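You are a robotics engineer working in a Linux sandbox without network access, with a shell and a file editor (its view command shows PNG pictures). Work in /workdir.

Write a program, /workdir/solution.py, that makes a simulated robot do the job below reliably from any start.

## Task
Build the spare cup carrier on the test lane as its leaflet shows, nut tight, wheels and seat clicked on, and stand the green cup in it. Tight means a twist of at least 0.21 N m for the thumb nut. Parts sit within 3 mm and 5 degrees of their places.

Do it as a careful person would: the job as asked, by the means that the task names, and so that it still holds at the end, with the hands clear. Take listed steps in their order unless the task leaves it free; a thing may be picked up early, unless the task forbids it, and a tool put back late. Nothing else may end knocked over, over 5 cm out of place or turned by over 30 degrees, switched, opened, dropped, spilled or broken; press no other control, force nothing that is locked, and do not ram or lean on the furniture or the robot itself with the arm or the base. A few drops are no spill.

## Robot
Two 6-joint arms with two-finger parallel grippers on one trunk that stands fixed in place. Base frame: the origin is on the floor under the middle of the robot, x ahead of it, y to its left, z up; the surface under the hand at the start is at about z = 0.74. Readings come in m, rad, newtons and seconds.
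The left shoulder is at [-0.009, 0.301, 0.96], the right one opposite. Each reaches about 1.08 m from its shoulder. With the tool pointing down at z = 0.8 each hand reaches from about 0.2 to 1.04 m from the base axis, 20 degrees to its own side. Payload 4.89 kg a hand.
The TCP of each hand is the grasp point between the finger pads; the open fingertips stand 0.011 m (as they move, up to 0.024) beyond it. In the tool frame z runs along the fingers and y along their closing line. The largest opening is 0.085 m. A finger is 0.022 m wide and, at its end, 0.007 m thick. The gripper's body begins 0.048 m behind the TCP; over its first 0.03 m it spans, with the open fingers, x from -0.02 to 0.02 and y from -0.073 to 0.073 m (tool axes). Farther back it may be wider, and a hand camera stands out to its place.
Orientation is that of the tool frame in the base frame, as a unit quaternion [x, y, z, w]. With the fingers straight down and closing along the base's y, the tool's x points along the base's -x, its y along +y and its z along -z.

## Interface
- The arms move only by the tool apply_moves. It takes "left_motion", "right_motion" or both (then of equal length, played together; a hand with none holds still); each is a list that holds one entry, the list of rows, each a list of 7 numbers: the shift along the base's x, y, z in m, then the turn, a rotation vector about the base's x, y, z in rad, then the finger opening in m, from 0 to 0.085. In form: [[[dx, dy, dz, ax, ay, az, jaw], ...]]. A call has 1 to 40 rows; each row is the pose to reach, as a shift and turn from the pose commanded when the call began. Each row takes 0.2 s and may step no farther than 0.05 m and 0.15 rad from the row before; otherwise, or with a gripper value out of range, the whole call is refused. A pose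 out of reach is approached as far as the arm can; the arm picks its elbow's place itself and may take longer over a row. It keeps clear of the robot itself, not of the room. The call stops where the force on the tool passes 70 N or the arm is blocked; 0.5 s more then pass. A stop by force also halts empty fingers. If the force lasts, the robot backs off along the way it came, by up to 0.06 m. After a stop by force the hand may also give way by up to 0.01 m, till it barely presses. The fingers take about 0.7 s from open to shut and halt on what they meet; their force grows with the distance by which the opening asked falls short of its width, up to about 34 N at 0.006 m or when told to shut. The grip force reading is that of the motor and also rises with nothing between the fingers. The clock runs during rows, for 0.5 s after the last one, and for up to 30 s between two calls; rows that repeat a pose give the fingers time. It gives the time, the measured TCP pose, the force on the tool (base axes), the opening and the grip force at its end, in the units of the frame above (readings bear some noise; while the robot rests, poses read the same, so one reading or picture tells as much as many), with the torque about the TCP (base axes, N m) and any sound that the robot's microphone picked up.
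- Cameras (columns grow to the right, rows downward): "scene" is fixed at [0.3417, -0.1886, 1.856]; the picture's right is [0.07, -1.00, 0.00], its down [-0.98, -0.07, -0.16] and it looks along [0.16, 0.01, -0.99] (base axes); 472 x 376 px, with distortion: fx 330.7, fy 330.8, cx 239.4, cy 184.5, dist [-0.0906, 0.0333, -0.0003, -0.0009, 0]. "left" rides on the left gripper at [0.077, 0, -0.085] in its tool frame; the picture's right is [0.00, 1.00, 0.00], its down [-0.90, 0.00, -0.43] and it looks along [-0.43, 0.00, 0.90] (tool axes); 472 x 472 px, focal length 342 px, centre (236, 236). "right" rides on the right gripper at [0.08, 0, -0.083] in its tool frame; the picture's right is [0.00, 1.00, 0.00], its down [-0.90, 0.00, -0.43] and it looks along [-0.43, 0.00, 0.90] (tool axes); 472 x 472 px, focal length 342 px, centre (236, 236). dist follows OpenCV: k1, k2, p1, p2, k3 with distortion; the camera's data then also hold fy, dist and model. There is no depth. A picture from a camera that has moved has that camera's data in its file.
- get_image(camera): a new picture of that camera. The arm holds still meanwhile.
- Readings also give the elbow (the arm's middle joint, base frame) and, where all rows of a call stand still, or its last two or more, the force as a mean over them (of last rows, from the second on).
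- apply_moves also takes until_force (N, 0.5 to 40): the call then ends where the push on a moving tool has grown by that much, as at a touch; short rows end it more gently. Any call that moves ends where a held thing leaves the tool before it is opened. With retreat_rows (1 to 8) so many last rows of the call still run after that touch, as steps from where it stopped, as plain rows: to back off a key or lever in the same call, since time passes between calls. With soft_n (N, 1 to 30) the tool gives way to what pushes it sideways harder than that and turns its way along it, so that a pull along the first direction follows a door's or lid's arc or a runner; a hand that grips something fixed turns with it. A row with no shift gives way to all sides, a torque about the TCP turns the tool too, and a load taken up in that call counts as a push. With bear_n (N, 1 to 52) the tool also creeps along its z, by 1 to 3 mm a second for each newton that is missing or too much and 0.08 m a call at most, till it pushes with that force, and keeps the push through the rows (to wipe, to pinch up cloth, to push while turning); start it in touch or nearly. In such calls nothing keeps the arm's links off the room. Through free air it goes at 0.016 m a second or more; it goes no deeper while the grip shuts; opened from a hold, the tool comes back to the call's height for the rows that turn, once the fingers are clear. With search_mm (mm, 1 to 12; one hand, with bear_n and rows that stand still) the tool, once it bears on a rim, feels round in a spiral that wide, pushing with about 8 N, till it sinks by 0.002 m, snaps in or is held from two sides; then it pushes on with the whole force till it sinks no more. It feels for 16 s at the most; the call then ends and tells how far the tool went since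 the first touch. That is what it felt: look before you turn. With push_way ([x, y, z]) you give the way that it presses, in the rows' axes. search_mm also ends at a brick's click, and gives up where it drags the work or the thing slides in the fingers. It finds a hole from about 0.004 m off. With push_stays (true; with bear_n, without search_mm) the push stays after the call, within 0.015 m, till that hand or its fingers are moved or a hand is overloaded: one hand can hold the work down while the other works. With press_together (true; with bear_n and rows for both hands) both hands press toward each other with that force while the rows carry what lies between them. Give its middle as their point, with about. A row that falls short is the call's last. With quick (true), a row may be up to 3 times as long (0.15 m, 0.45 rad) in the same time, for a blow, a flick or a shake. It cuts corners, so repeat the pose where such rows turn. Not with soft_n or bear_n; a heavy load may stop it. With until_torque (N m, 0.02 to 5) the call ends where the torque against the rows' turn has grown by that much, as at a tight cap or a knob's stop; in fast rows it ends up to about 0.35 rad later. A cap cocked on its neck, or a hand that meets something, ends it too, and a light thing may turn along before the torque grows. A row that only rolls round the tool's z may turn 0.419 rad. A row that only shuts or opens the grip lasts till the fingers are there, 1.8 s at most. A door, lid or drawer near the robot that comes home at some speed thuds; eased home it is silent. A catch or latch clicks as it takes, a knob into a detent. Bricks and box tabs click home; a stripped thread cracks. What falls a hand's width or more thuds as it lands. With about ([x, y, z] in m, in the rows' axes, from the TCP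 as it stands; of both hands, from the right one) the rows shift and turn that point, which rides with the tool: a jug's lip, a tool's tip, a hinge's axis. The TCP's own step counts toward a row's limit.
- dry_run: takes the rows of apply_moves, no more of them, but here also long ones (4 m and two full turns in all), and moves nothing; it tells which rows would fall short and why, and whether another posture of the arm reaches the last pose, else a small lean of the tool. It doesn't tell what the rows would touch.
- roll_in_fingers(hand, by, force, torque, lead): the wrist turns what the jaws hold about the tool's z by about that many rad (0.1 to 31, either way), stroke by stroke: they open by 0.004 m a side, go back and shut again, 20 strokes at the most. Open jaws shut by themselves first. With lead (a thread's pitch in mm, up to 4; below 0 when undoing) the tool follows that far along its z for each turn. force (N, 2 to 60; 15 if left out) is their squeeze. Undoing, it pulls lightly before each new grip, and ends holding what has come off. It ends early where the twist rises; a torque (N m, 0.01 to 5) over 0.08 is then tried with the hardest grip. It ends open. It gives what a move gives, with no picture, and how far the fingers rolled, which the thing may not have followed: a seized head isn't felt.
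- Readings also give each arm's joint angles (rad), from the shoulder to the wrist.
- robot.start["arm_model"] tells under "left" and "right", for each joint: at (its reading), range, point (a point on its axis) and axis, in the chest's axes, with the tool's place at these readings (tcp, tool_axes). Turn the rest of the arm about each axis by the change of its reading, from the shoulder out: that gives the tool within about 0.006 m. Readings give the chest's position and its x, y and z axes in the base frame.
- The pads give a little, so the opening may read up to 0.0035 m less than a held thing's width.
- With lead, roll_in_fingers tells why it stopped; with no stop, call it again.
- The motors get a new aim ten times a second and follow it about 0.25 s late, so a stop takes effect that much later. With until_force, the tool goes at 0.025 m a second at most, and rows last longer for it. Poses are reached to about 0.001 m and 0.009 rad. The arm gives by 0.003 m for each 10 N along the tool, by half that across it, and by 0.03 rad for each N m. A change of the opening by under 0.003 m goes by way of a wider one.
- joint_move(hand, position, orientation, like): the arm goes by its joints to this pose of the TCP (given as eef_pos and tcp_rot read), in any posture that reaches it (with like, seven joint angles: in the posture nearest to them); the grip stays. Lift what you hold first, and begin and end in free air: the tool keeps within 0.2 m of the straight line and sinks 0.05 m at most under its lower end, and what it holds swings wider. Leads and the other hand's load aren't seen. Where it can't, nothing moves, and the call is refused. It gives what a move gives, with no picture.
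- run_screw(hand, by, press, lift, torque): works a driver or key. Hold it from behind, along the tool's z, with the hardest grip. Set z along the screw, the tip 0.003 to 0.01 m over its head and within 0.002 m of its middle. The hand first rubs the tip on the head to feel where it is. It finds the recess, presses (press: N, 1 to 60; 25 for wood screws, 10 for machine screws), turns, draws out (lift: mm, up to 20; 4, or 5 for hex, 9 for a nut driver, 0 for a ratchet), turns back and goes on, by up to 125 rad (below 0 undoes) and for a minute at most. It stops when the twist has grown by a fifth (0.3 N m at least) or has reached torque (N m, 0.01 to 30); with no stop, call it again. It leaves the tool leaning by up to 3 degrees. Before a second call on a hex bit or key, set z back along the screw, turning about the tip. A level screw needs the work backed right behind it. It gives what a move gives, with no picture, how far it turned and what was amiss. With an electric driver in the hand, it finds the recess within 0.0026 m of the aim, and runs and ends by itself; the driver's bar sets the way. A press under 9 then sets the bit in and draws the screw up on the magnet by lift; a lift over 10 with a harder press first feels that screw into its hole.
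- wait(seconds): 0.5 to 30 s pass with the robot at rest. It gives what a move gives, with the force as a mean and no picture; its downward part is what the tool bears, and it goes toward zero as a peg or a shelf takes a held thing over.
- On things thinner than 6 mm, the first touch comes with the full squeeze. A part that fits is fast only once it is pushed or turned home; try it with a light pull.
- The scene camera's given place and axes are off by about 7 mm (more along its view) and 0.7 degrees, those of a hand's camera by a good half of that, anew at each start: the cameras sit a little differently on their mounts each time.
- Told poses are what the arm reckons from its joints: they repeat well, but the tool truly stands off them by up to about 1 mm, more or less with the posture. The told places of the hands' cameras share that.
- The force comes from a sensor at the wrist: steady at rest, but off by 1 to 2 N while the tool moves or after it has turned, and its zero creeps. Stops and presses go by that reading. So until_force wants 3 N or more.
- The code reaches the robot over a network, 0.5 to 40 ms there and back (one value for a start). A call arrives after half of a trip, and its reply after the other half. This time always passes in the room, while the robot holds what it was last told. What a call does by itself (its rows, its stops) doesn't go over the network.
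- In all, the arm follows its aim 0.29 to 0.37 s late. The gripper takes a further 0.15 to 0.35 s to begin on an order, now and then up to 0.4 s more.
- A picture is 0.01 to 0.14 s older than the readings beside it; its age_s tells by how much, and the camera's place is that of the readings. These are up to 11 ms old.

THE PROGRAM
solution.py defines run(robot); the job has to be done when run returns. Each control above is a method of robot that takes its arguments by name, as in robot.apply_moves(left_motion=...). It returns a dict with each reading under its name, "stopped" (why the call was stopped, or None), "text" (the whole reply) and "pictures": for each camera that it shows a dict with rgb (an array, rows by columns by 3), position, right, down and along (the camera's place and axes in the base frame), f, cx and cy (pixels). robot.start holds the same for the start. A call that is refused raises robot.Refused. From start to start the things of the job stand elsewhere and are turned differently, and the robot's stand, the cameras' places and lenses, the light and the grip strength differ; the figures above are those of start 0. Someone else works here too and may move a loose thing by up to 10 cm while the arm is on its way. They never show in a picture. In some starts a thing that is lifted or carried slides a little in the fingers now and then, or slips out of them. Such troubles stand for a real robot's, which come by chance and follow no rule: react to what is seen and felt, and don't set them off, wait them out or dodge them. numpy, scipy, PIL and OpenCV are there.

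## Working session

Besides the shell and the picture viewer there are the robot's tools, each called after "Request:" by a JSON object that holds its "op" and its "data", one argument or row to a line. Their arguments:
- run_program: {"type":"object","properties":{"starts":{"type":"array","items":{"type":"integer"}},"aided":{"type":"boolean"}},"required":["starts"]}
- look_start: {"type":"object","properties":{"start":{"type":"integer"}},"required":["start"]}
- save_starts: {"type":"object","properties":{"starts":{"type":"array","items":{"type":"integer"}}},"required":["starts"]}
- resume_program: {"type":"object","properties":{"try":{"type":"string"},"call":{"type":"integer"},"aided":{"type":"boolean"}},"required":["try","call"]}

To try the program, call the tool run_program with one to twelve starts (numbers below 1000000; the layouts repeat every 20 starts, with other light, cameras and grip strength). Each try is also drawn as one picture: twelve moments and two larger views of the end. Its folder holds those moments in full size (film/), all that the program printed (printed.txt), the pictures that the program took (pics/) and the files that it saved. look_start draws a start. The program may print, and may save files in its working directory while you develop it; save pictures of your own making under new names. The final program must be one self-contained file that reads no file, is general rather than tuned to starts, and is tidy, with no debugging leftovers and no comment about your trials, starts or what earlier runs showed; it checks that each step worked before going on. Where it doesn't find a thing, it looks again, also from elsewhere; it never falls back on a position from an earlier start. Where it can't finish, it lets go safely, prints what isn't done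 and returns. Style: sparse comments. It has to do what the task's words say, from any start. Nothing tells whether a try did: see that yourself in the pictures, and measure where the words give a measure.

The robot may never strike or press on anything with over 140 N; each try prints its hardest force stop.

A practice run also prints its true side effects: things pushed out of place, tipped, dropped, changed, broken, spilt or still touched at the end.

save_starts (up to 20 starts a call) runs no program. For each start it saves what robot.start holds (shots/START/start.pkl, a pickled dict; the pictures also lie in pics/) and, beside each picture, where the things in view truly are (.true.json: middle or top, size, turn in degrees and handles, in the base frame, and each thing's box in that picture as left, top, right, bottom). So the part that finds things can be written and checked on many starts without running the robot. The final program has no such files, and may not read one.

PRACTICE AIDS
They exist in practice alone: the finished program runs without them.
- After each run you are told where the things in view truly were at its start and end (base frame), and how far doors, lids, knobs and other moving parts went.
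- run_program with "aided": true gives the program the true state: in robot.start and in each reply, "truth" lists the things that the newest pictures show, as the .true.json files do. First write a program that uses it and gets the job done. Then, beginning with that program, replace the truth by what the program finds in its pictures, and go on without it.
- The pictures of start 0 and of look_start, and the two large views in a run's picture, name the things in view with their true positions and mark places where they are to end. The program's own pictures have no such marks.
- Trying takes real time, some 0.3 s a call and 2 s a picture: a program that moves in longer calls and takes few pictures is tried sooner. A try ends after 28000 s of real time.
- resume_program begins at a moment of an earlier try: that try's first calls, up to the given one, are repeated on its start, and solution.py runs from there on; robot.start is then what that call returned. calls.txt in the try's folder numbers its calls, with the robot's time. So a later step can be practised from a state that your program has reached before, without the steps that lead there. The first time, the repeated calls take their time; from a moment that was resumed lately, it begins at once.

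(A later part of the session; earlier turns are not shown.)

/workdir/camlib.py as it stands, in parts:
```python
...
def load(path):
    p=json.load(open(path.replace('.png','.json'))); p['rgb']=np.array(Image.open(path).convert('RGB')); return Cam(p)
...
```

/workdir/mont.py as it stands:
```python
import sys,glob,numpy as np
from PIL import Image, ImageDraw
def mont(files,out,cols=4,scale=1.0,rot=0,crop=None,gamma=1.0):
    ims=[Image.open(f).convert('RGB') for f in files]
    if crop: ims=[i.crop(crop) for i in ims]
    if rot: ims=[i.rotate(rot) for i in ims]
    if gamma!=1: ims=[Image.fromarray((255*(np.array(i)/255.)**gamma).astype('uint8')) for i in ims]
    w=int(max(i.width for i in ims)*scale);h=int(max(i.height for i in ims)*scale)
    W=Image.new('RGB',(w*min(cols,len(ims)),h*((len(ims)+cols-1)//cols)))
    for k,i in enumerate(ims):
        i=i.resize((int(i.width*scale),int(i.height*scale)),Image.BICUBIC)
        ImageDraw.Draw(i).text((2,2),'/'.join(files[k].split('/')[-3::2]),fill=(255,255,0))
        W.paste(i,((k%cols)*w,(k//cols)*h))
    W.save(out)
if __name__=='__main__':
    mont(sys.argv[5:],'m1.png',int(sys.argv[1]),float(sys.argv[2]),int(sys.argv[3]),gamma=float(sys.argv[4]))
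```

View /workdir/start0/pics/000_scene.png

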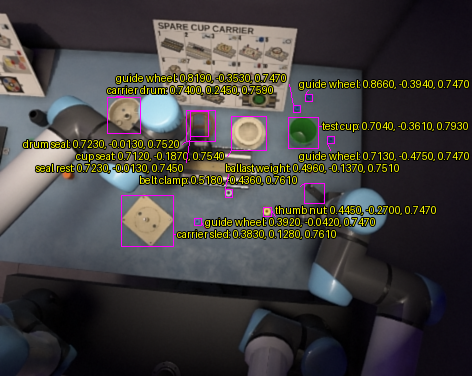

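```bash
cd /workdir; cat tab.py room.py; python3 tab.py | head -150; python3 -c "
import pickle
s=pickle.load(open('shots/0/start.pkl','rb'))
print(s.keys()); print(s['arm_model']); print({k:(v if k!='rgb' else v.shape) for k,v in s['pictures']['left'].items()})
"; cat shots/0/pics/000_scene.true.json | head -c 2500
```

```text
import json,pickle,glob,numpy as np
import collections
D=collections.defaultdict(list)
for i in range(20):
    s=pickle.load(open(f'shots/{i}/start.pkl','rb'))
    T=json.load(open(f'shots/{i}/pics/000_scene.true.json'))['things']
    print(i,'L',s['left_eef_pos'],s['left_tcp_rot'],'R',s['right_eef_pos'],s['right_tcp_rot'],'cam',s['pictures']['scene']['position'],s['pictures']['scene']['f'],s['pictures']['left']['f'],s['pictures']['right']['f'],s['pictures']['left'].get('dist'),len(T))
    for t in T: D[t['name']].append((i,t['centre'],t['yaw'],t['size'],t['tilt']))
for k,v in D.items():
    print(k)
    for a in v: print('  ',a)
from camlib import *
ims=[]
for i in range(20):
    c=load(f'shots/{i}/pics/000_scene.png')
    X,Y=np.meshgrid(np.arange(1.4,0.1,-0.0035),np.arange(0.6,-0.8,-0.0035),indexing='ij')
    uv=(c.proj(np.stack([X,Y,0.74+0*X],-1))-0.5).astype('float32')
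    im=cv2.remap(c.rgb,uv[...,0],uv[...,1],cv2.INTER_LINEAR); im=(255*(im/255.)**0.6).astype('uint8')
    for k in np.arange(0,1.41,0.1):
        j=int(round(k/0.0035))
        if j<im.shape[0]: im[j,::5]=(0,255,0)
        if j<im.shape[1]: im[::5,j]=(255,0,0) if abs(k-0.6)<.01 else (0,255,0)
    cv2.putText(im,str(i),(5,15),0,0.5,(255,255,0)); ims.append(im)
Image.fromarray(np.vstack([np.hstack(ims[i:i+5]) for i in range(0,20,5)])).save('m1.png')
0 L [0.5595, -0.0258, 1.0124] [0.0, 1.0, 0.0, 0.0] R [0.4077, -0.3847, 1.041] [0.0, 1.0, 0.0, 0.0] cam [ 0.3417 -0.1886  1.856 ] 330.7 342.2 342.2 None 16
1 L [0.5599, 0.0253, 1.0352] [0.0, 1.0, 0.0, 0.0] R [0.4474, -0.4539, 1.0381] [-0.001, 1.0, 0.0, 0.0] cam [ 0.1799 -0.0844  2.1842] 447.0 342.2 342.2 None 16
2 L [0.641, 0.0866, 0.9976] [0.0, 1.0, 0.0, 0.0] R [0.5195, -0.3635, 1.0538] [0.0, 1.0, -0.002, 0.0] cam [0.5317 0.079  1.8169] 363.6 342.2 342.2 None 16
3 L [0.5598, -0.0259, 1.0591] [0.0, 1.0, 0.0, 0.0] R [0.4349, -0.5172, 1.0328] [0.0, 1.0, -0.001, 0.001] cam [0.4111 0.6161 1.4626] 406.1 342.2 342.2 None 16
4 L [0.5593, -0.0385, 1.0294] [0.0, 1.0, 0.0, 0.0] R [0.3277, -0.4548, 1.0524] [0.001, 1.0, 0.001, 0.001] cam [ 0.2788 -0.1375  1.845 ] 374.5 342.2 342.2 None 16
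5 L [0.5447, 0.1314, 1.0571] [0.0, 1.0, 0.0, 0.0] R [0.5615, -0.4367, 1.0811] [0.0, 1.0, 0.0, 0.0] cam [0.3688 0.7075 1.4738] 403.7 342.2 342.2 None 16
6 L [0.5569, 0.0611, 1.0496] [-0.001, 1.0, 0.001, 0.0] R [0.3706, -0.4202, 1.0683] [-0.001, 1.0, -0.001, 0.0] cam [0.3128 0.6218 1.4603] 446.2 342.2 342.2 None 16
7 L [0.6115, 0.1434, 1.0291] [-0.001, 1.0, 0.0, 0.0] R [0.5228, -0.3822, 1.0103] [0.0, 1.0, 0.0, 0.0] cam [0.334  1.0034 1.5403] 465.8 342.2 342.2 None 16
8 L [0.5595, 0.0322, 1.0777] [-0.001, 1.0, 0.0, 0.0] R [0.5457, -0.4066, 1.0057] [-0.002, 1.0, 0.002, -0.001] cam [0.481  0.6995 1.4732] 412.1 342.2 342.2 None 16
9 L [0.5561, -0.0688, 1.0331] [-0.001, 1.0, 0.0, 0.0] R [0.3546, -0.4343, 1.0788] [-0.002, 1.0, -0.002, -0.002] cam [0.2149 0.5269 1.4048] 465.8 342.2 342.2 None 16
10 L [0.5531, 0.0909, 1.0069] [-0.001, 1.0, 0.0, 0.0] R [0.4984, -0.3282, 1.0147] [0.0, 1.0, -0.001, 0.0] cam [0.1944 0.0984 2.2621] 465.8 342.2 342.2 None 16
11 L [0.5578, 0.0477, 1.0219] [0.0, 1.0, 0.0, 0.0] R [0.5302, -0.4069, 1.0209] [0.0, 1.0, -0.001, 0.0] cam [ 0.2607 -0.0239  2.1682] 465.8 342.2 342.2 None 16
12 L [0.5577, 0.0575, 1.0722] [0.0, 1.0, 0.0, 0.0] R [0.4365, -0.3518, 1.0538] [0.0, 1.0, 0.0, 0.0] cam [0.3586 0.0518 1.9021] 379.5 342.2 342.2 None 16
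13 L [0.559, 0.0393, 1.0213] [0.0, 1.0, 0.0, 0.0] R [0.3873, -0.4049, 1.0836] [0.0, 1.0, 0.001, 0.0] cam [0.4653 0.6291 1.4448] 465.8 342.2 342.2 None 16
14 L [0.6438, 0.062, 0.9922] [0.0, 1.0, 0.0, 0.0] R [0.4165, -0.3751, 1.0545] [0.001, 1.0, 0.0, 0.001] cam [0.2139 0.6016 1.2556] 386.5 342.2 342.2 None 16
15 L [0.6458, 0.0368, 1.0006] [0.0, 1.0, 0.0, 0.0] R [0.4257, -0.3645, 1.0309] [0.0, 1.0, 0.0, 0.0] cam [ 0.3339 -0.3147  1.7808] 361.0 342.2 342.2 None 16
16 L [0.6399, 0.0617, 1.0023] [-0.001, 1.0, -0.002, 0.0] R [0.3846, -0.4074, 0.9884] [-0.001, 1.0, 0.001, 0.001] cam [ 0.2614 -0.0132  2.2142] 465.8 342.2 342.2 None 16
17 L [0.5563, 0.0703, 1.0565] [-0.001, 1.0, 0.0, 0.0] R [0.4942, -0.4328, 1.0552] [0.0, 1.0, 0.0, 0.0] cam [0.1687 0.6069 1.3803] 369.7 342.2 342.2 None 16
18 L [0.5581, 0.0483, 1.0772] [0.001, 1.0, 0.0, 0.0] R [0.421, -0.3703, 0.9964] [0.0, 1.0, 0.0, 0.001] cam [0.3763 0.6262 1.3942] 373.5 342.2 342.2 None 16
19 L [0.5598, 0.0234, 1.0539] [0.0, 1.0, 0.0, 0.0] R [0.3369, -0.448, 1.0922] [0.0, 1.0, -0.001, 0.0] cam [ 0.365  -0.0419  1.8375] 391.8 342.2 342.2 None 16
belt clamp
   (0, [0.518, -0.436, 0.761], 54.0, [0.09, 0.026, 0.042], 0)
   (1, [0.422, -0.422, 0.761], -164.0, [0.09, 0.026, 0.042], 0)
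   (2, [0.751, -0.303, 0.761], 93.0, [0.09, 0.026, 0.042], 0)
   (3, [0.479, -0.467, 0.761], -6.0, [0.09, 0.026, 0.042], 0)
   (4, [0.625, -0.575, 0.761], -16.0, [0.09, 0.026, 0.042], 0)
   (5, [0.465, -0.45, 0.761], 118.0, [0.09, 0.026, 0.042], 0)
   (6, [0.613, -0.416, 0.761], -167.0, [0.09, 0.026, 0.042], 0)
   (7, [0.944, -0.385, 0.761], -170.0, [0.09, 0.026, 0.042], 0)
   (8, [0.56, -0.324, 0.761], -170.0, [0.09, 0.026, 0.042], 0)
   (9, [0.643, -0.592, 0.761], 163.0, [0.09, 0.026, 0.042], 0)
   (10, [0.505, -0.266, 0.761], 86.0, [0.09, 0.026, 0.042], 0)
   (11, [0.616, -0.346, 0.761], 109.0, [0.09, 0.026, 0.042], 0)
   (12, [0.631, -0.396, 0.761], 98.0, [0.09, 0.026, 0.042], 0)
   (13, [0.528, -0.304, 0.761], 178.0, [0.09, 0.026, 0.042], 0)
   (14, [0.518, -0.271, 0.761], -10.0, [0.09, 0.026, 0.042], 0)
   (15, [0.643, -0.355, 0.761], 121.0, [0.09, 0.026, 0.042], 0)
   (16, [0.55, -0.355, 0.761], -90.0, [0.09, 0.026, 0.042], 0)
   (17, [0.588, -0.494, 0.761], 82.0, [0.09, 0.026, 0.042], 0)
   (18, [0.551, -0.509, 0.761], 141.0, [0.09, 0.026, 0.042], 0)
   (19, [0.647, -0.382, 0.761], -179.0, [0.09, 0.026, 0.042], 0)
carrier sled
   (0, [0.383, 0.128, 0.761], -124.0, [0.139, 0.119, 0.041], 0)
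   (1, [0.63, 0.077, 0.761], 51.0, [0.139, 0.119, 0.041], 0)
   (2, [0.769, 0.156, 0.761], -40.0, [0.139, 0.119, 0.041], 0)
   (3, [0.566, 0.181, 0.761], -172.0, [0.139, 0.119, 0.041], 0)
   (4, [0.459, 0.014, 0.761], 83.0, [0.139, 0.119, 0.041], 0)
   (5, [0.55, 0.199, 0.761], -16.0, [0.139, 0.119, 0.041], 0)
   (6, [0.416, 0.166, 0.761], 168.0, [0.139, 0.119, 0.041], 0)
   (7, [0.705, 0.18, 0.761], -144.0, [0.139, 0.119, 0.041], 0)
   (8, [0.631, 0.121, 0.761], -105.0, [0.139, 0.119, 0.041], 0)
   (9, [0.575, 0.012, 0.761], -76.0, [0.139, 0.119, 0.041], 0)
   (10, [0.519, 0.134, 0.761], -84.0, [0.139, 0.119, 0.041], 0)
   (11, [0.58, 0.171, 0.761], 121.0, [0.139, 0.119, 0.041], 0)
   (12, [0.65, 0.196, 0.761], 81.0, [0.139, 0.119, 0.041], 0)
   (13, [0.468, 0.005, 0.761], -86.0, [0.139, 0.119, 0.041], 0)
   (14, [0.537, 0.15, 0.761], 65.0, [0.139, 0.119, 0.041], 0)
   (15, [0.491, 0.086, 0.761], -103.0, [0.139, 0.119, 0.041], 0)
   (16, [0.552, 0.179, 0.761], -19.0, [0.139, 0.119, 0.041], 0)
   (17, [0.68, 0.243, 0.761], 127.0, [0.139, 0.119, 0.041], 0)
   (18, [0.538, 0.195, 0.761], 77.0, [0.139, 0.119, 0.041], 0)
   (19, [0.626, 0.059, 0.761], 7.0, [0.139, 0.119, 0.041], 0)
drum seal
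   (0, [0.723, -0.013, 0.752], -83.0, [0.114, 0.114, 0.005], 0)
   (1, [0.808, -0.09, 0.752], -88.0, [0.114, 0.114, 0.005], 0)
   (2, [0.964, -0.092, 0.752], -113.0, [0.114, 0.114, 0.005], 0)
   (3, [0.809, 0.033, 0.752], -120.0, [0.114, 0.114, 0.005], 0)
   (4, [0.708, -0.097, 0.752], -91.0, [0.114, 0.114, 0.005], 0)
   (5, [0.772, 0.034, 0.752], -79.0, [0.114, 0.114, 0.005], 0)
   (6, [0.712, 0.009, 0.752], -82.0, [0.114, 0.114, 0.005], 0)
   (7, [0.874, -0.002, 0.752], -90.0, [0.114, 0.114, 0.005], 0)
   (8, [0.845, 0.085, 0.752], -81.0, [0.114, 0.114, 0.005], 0)
   (9, [0.815, -0.085, 0.752], -71.0, [0.114, 0.114, 0.005], 0)
   (10, [0.743, 0.067, 0.752], -101.0, [0.114, 0.114, 0.005], 0)
   (11, [0.805, 0.063, 0.752], -90.0, [0.114, 0.114, 0.005], 0)
   (12, [0.807, 0.025, 0.752], -86.0, [0.114, 0.114, 0.005], 0)
   (13, [0.822, -0.104, 0.752], -98.0, [0.114, 0.114, 0.005], 0)
   (14, [0.769, 0.027, 0.752], -100.0, [0.114, 0.114, 0.005], 0)
   (15, [0.769, 0.001, 0.752], -89.0, [0.114, 0.114, 0.005], 0)
   (16, [0.85, 0.054, 0.752], -91.0, [0.114, 0.114, 0.005], 0)
   (17, [0.867, 0.027, 0.752], -98.0, [0.114, 0.114, 0.005], 0)
   (18, [0.76, -0.032, 0.752], -80.0, [0.114, 0.114, 0.005], 0)
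   (19, [0.781, -0.059, 0.752], -90.0, [0.114, 0.114, 0.005], 0)
carrier drum
   (0, [0.74, 0.245, 0.759], -139.0, [0.122, 0.122, 0.038], 0)
   (1, [0.868, 0.167, 0.759], 1.0, [0.122, 0.122, 0.038], 0)
   (2, [0.941, 0.143, 0.759], 88.0, [0.122, 0.122, 0.038], 0)
   (3, [0.767, 0.203, 0.759], -176.0, [0.122, 0.122, 0.038], 0)
   (4, [0.688, 0.175, 0.759], 167.0, [0.122, 0.122, 0.038], 0)
   (5, [0.763, 0.298, 0.759], -77.0, [0.122, 0.122, 0.038], 0)
   (6, [0.726, 0.214, 0.759], -173.0, [0.122, 0.122, 0.038], 0)
   (7, [0.943, 0.259, 0.759], 177.0, [0.122, 0.122, 0.038], 0)
   (8, [0.85, 0.256, 0.759], 176.0, [0.122, 0.122, 0.038], 0)
   (9, [0.754, 0.129, 0.759], 58.0, [0.122, 0.122, 0.038], 0)
   (10, [0.881, 0.265, 0.759], 158.0, [0.122, 0.122, 0.038], 0)
   (11, [0.815, 0.214, 0.759], 78.0, [0.122, 0.122, 0.038], 0)
   (12, [0.814, 0.305, 0.759], 107.0, [0.122, 0.122, 0.038], 0)
   (13, [0.719, 0.15, 0.759], -22.0, [0.122, 0.122, 0.038], 0)
   (14, [0.739, 0.197, 0.759], -155.0, [0.122, 0.122, 0.038], 0)
   (15, [0.671, 0.232, 0.759], 110.0, [0.122, 0.122, 0.038], 0)
   (16, [0.857, 0.241, 0.759], -72.0, [0.122, 0.122, 0.038], 0)
   (17, [0.861, 0.198, 0.759], -99.0, [0.122, 0.122, 0.038], 0)
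   (18, [0.724, 0.185, 0.759], -57.0, [0.122, 0.122, 0.038], 0)
   (19, [0.727, 0.207, 0.759], 178.0, [0.122, 0.122, 0.038], 0)
ballast weight
   (0, [0.496, -0.137, 0.751], -125.0, [0.025, 0.025, 0.022], 0)
   (0, [0.43, -0.435, 0.751], 8.0, [0.025, 0.025, 0.022], 0)
   (1, [0.583, -0.361, 0.751], -28.0, [0.025, 0.025, 0.022], 0)
   (1, [0.982, -0.435, 0.751], 115.0, [0.025, 0.025, 0.022], 0)
   (2, [0.703, -0.344, 0.751], -166.0, [0.025, 0.025, 0.022], 0)
   (2, [0.853, -0.423, 0.751], -28.0, [0.025, 0.025, 0.022], 0)
   (3, [0.571, 0.025, 0.751], -25.0, [0.025, 0.025, 0.022], 0)
   (3, [0.618, -0.426, 0.751], -49.0, [0.025, 0.025, 0.022], 0)
   (4, [0.55, -0.346, 0.751], -65.0, [0.025, 0.025, 0.022], 0)
   (4, [0.489, -0.465, 0.751], 162.0, [0.025, 0.025, 0.022], 0)
   (5, [0.733, -0.115, 0.751], 78.0, [0.025, 0.025, 0.022], 0)
   (5, [0.49, -0.054, 0.751], -72.0, [0.025, 0.025, 0.022], 0)
   (6, [0.753, -0.315, 0.751], -70.0, [0.025, 0.025, 0.022], 0)
   (6, [0.337, -0.364, 0.751], -73.0, [0.025, 0.025, 0.022], 0)
   (7, [0.842, -0.276, 0.751], -138.0, [0.025, 0.025, 0.022], 0)
   (7, [0.666, -0.225, 0.751], 126.0, [0.025, 0.025, 0.022], 0)
   (8, [0.629, -0.211, 0.751], -125.0, [0.025, 0.025, 0.022], 0)
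   (8, [0.508, -0.191, 0.751], 60.0, [0.025, 0.025, 0.022], 0)
   (9, [0.517, -0.277, 0.751], -68.0, [0.025, 0.025, 0.022], 0)
   (9, [0.584, -0.482, 0.751], 151.0, [0.025, 0.025, 0.022], 0)
   (10, [0.578, -0.269, 0.751], -66.0, [0.025, 0.025, 0.022], 0)
   (10, [0.336, -0.201, 0.751], -1.0, [0.025, 0.025, 0.022], 0)
   (11, [0.688, -0.503, 0.751], -171.0, [0.025, 0.025, 0.022], 0)
   (11, [0.567, -0.447, 0.751], -141.0, [0.025, 0.025, 0.022], 0)
   (12, [0.6, -0.302, 0.751], 77.0, [0.025, 0.025, 0.022], 0)
   (12, [0.548, -0.189, 0.751], 94.0, [0.025, 0.025, 0.022], 0)
   (13, [0.506, -0.127, 0.751], 54.0, [0.025, 0.025, 0.022], 0)
   (13, [0.448, -0.54, 0.751], 45.0, [0.025, 0.025, 0.022], 0)
   (14, [0.904, -0.354, 0.751], 86.0, [0.025, 0.025, 0.022], 0)
   (14, [0.513, -0.328, 0.751], 124.0, [0.025, 0.025, 0.022], 0)
   (15, [0.41, -0.492, 0.751], 97.0, [0.025, 0.025, 0.022], 0)
   (15, [0.665, -0.273, 0.751], -146.0, [0.025, 0.025, 0.022], 0)
   (16, [0.569, -0.249, 0.751], 28.0, [0.025, 0.025, 0.022], 0)
   (16, [0.742, -0.39, 0.751], 165.0, [0.025, 0.025, 0.022], 0)
   (17, [0.67, -0.245, 0.751], 153.0, [0.025, 0.025, 0.022], 0)
   (17, [0.534, -0.131, 0.751], -119.0, [0.025, 0.025, 0.022], 0)
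   (18, [0.47, -0.441, 0.751], -12.0, [0.025, 0.025, 0.022], 0)
   (18, [0.609, -0.285, 0.751], 119.0, [0.025, 0.025, 0.022], 0)
   (19, [0.543, -0.17, 0.751], -171.0, [0.025, 0.025, 0.022], 0)
   (19, [0.529, -0.378, 0.751], -11.0, [0.025, 0.025, 0.022], 0)
sensor slug
   (0, [0.595, -0.409, 0.753], 137.0, [0.014, 0.014, 0.026], 0)
   (0, [0.359, -0.475, 0.753], 48.0, [0.014, 0.014, 0.026], 0)
   (1, [0.588, -0.538, 0.753], -20.0, [0.014, 0.014, 0.026], 0)
   (1, [0.52, -0.337, 0.753], -76.0, [0.014, 0.014, 0.026], 0)
dict_keys(['stopped', 'text', 't', 'left_eef_pos', 'left_tcp_rot', 'left_ft_force', 'left_ft_torque', 'left_grip_width', 'left_grasp_force', 'left_joint angles', 'left_elbow', 'right_eef_pos', 'right_tcp_rot', 'right_ft_force', 'right_ft_torque', 'right_grip_width', 'right_grasp_force', 'right_joint angles', 'right_elbow', 'chest position', 'chest axes', 'pictures', 'arm_model'])
{'left': {'at': [0.52709, 0.42516, 0.0, 1.38422, 1.80903, 1.5708, 0.52744], 'range': [[-2.96706, 2.96706], [-1.65806, 1.95477], [0.0, 0.0], [0.03491, 2.86234], [-1.15192, 4.76475], [-2.96706, 2.96706], [-3.05433, 3.05433]], 'point': [[0.06, 0.42, 0.0], [-0.0094, 0.3007, 0.0], [-0.0094, 0.3007, 0.0], [0.208, 0.3258, 0.3872], [0.5372, 0.1342, 0.2945], [0.4733, 0.0244, 0.2945], [0.5597, -0.0259, 0.1945]], 'axis': [[0.0, 0.0, -1.0], [0.503, 0.8643, 0.0], [0.0, 0.0, 0.0], [0.503, 0.8643, 0.0], [-0.503, -0.8643, 0.0], [0.8643, -0.503, -0.0003], [0.0003, -0.0001, 1.0]], 'slides': [False, False, False, False, False, False, False], 'tcp': [0.5597, -0.0258, 0.0524], 'tool_axes': [[-1.0, -0.0004, 0.0003], [-0.0004, 1.0, 0.0001], [-0.0003, 0.0001, -1.0]]}, 'right': {'at': [-0.29304, -0.3941, 0.0, 2.14292, 1.74899, 1.57062, -0.29339], 'range': [[-2.96706, 2.96706], [-1.65806, 1.95477], [0.0, 0.0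], [0.03491, 2.86234], [-1.15192, 4.76475], [-2.96706, 2.96706], [-3.05433, 3.05433]], 'point': [[0.06, -0.42, 0.0], [0.0999, -0.2879, 0.0], [0.0999, -0.2879, 0.0], [-0.0942, -0.3662, 0.3924], [0.2751, -0.4776, 0.323], [0.3118, -0.356, 0.323], [0.4076, -0.3849, 0.223]], 'axis': [[0.0, 0.0, 1.0], [0.2888, 0.9574, 0.0], [0.0, 0.0, 0.0], [0.2888, 0.9574, 0.0], [-0.2888, -0.9574, 0.0], [-0.9574, 0.2888, -0.0002], [0.0002, 0.0, -1.0]], 'slides': [False, False, False, False, False, False, False], 'tcp': [0.4076, -0.3849, 0.081], 'tool_axes': [[-1.0, -0.0004, -0.0002], [-0.0004, 1.0, 0.0], [0.0002, 0.0, -1.0]]}}
{'position': array([ 0.4828, -0.0254,  1.0964]), 'right': array([-1.1e-03,  1.0e+00, -2.0e-04]), 'down': array([0.9021, 0.001 , 0.4315]), 'along': array([ 4.315e-01,  3.000e-04, -9.021e-01]), 'f': 342.2, 'cx': 236.0, 'cy': 236.0, 'age_s': 0.031, 'rgb': (472, 472, 3)}
{"time_s": 0.0, "things": [{"name": "belt clamp", "centre": [0.518, -0.436, 0.761], "size": [0.09, 0.026, 0.042], "yaw": 54.0, "tilt": 0, "foot_top_z": [0.74, 0.782], "box": [304, 183, 324, 203]}, {"name": "carrier sled", "centre": [0.383, 0.128, 0.761], "size": [0.139, 0.119, 0.041], "yaw": -124.0, "tilt": 0, "foot_top_z": [0.74, 0.781], "box": [121, 195, 173, 246]}, {"name": "drum seal", "centre": [0.723, -0.013, 0.752], "size": [0.114, 0.114, 0.005], "yaw": -83.0, "tilt": 0, "foot_top_z": [0.75, 0.755], "box": [186, 110, 215, 141]}, {"name": "carrier drum", "centre": [0.74, 0.245, 0.759], "size": [0.122, 0.122, 0.038], "yaw": -139.0, "tilt": 0, "foot_top_z": [0.74, 0.778], "box": [107, 97, 140, 133]}, {"name": "ballast weight", "centre": [0.496, -0.137, 0.751], "size": [0.025, 0.025, 0.022], "yaw": -125.0, "tilt": 0, "foot_top_z": [0.74, 0.762], "box": [225, 189, 232, 197]}, {"name": "sensor slug", "centre":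 [0.595, -0.409, 0.753], "size": [0.014, 0.014, 0.026], "yaw": 137.0, "tilt": 0, "foot_top_z": [0.74, 0.766]}, {"name": "ballast weight", "centre": [0.43, -0.435, 0.751], "size": [0.025, 0.025, 0.022], "yaw": 8.0, "tilt": 0, "foot_top_z": [0.74, 0.762]}, {"name": "sensor slug", "centre": [0.359, -0.475, 0.753], "size": [0.014, 0.014, 0.026], "yaw": 48.0, "tilt": 0, "foot_top_z": [0.74, 0.766]}, {"name": "test cup", "centre": [0.704, -0.361, 0.793], "size": [0.088, 0.085, 0.106], "yaw": 147.0, "tilt": 0, "foot_top_z": [0.74, 0.846], "box": [288, 117, 318, 148]}, {"name": "guide wheel", "centre": [0.866, -0.394, 0.747], "size": [0.022, 0.022, 0.014], "yaw": -52.0, "tilt": 0, "foot_top_z": [0.74, 0.754], "box": [305, 94, 312, 101]}, {"name": "guide wheel", "centre": [0.392, -0.042, 0.747], "size": [0.022, 0.022, 0.014], "yaw": 163.0, "tilt": 0, "foot_top_z": [0.74, 0.754], "box": [194, 218, 201, 225]}, {"name": "guide wheel", "centre": [0.713, -0.475, 0.747], "size": [0.022, 0.022, 0.014], "yaw": 23.0, "tilt": 0, "foot_top_z": [0.74, 0.754], "box": [327, 136, 334, 143]}, {"name": "guide wheel", "centre": [0.819, -0.353, 0.747], "size": [0.022, 0.022, 0.014], "yaw": -7.0, "tilt": 0, "foot_top_z": [0.74, 0.754], "box": [293, 105, 300, 112]}, {"name": "thumb nut", "centre": [0.445, -0.27, 0.747], "size": [0.028, 0.028, 0.014], "yaw": 50.0, "tilt": 0, "foot_top_z": [0.74, 0.754], "box": [263, 207, 271, 216]}, {"name": "cup seat", "centre": [0.712, -0.187, 0.754], "size": [0.122, 0.122, 0.028], "yaw": 93.0, "tilt": 0, "foot_top_z": [0.74, 0.768], "box": [231
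```

```bash
cd /workdir; python3 mont.py 5 0.8 0 1 $(for i in 0 1 2 3 4 5 6 7 8 9; do echo shots/$i/pics/000_left.png shots/$i/pics/000_right.png; done); cp m1.png m2.png; ls runs/005_start0/pics/*.png | wc -l;  python3 mont.py 5 0.8 0 1 $(for i in 002_left 009_left 015_left 020_left 034_left 037_left 044_left 049_right 052_right 055_right 061_right 064_right 067_right 074_right 076_right 080_right 082_right 086_right 088_right; do echo runs/005_start0/pics/$i.png; done)
```

```text
34
```

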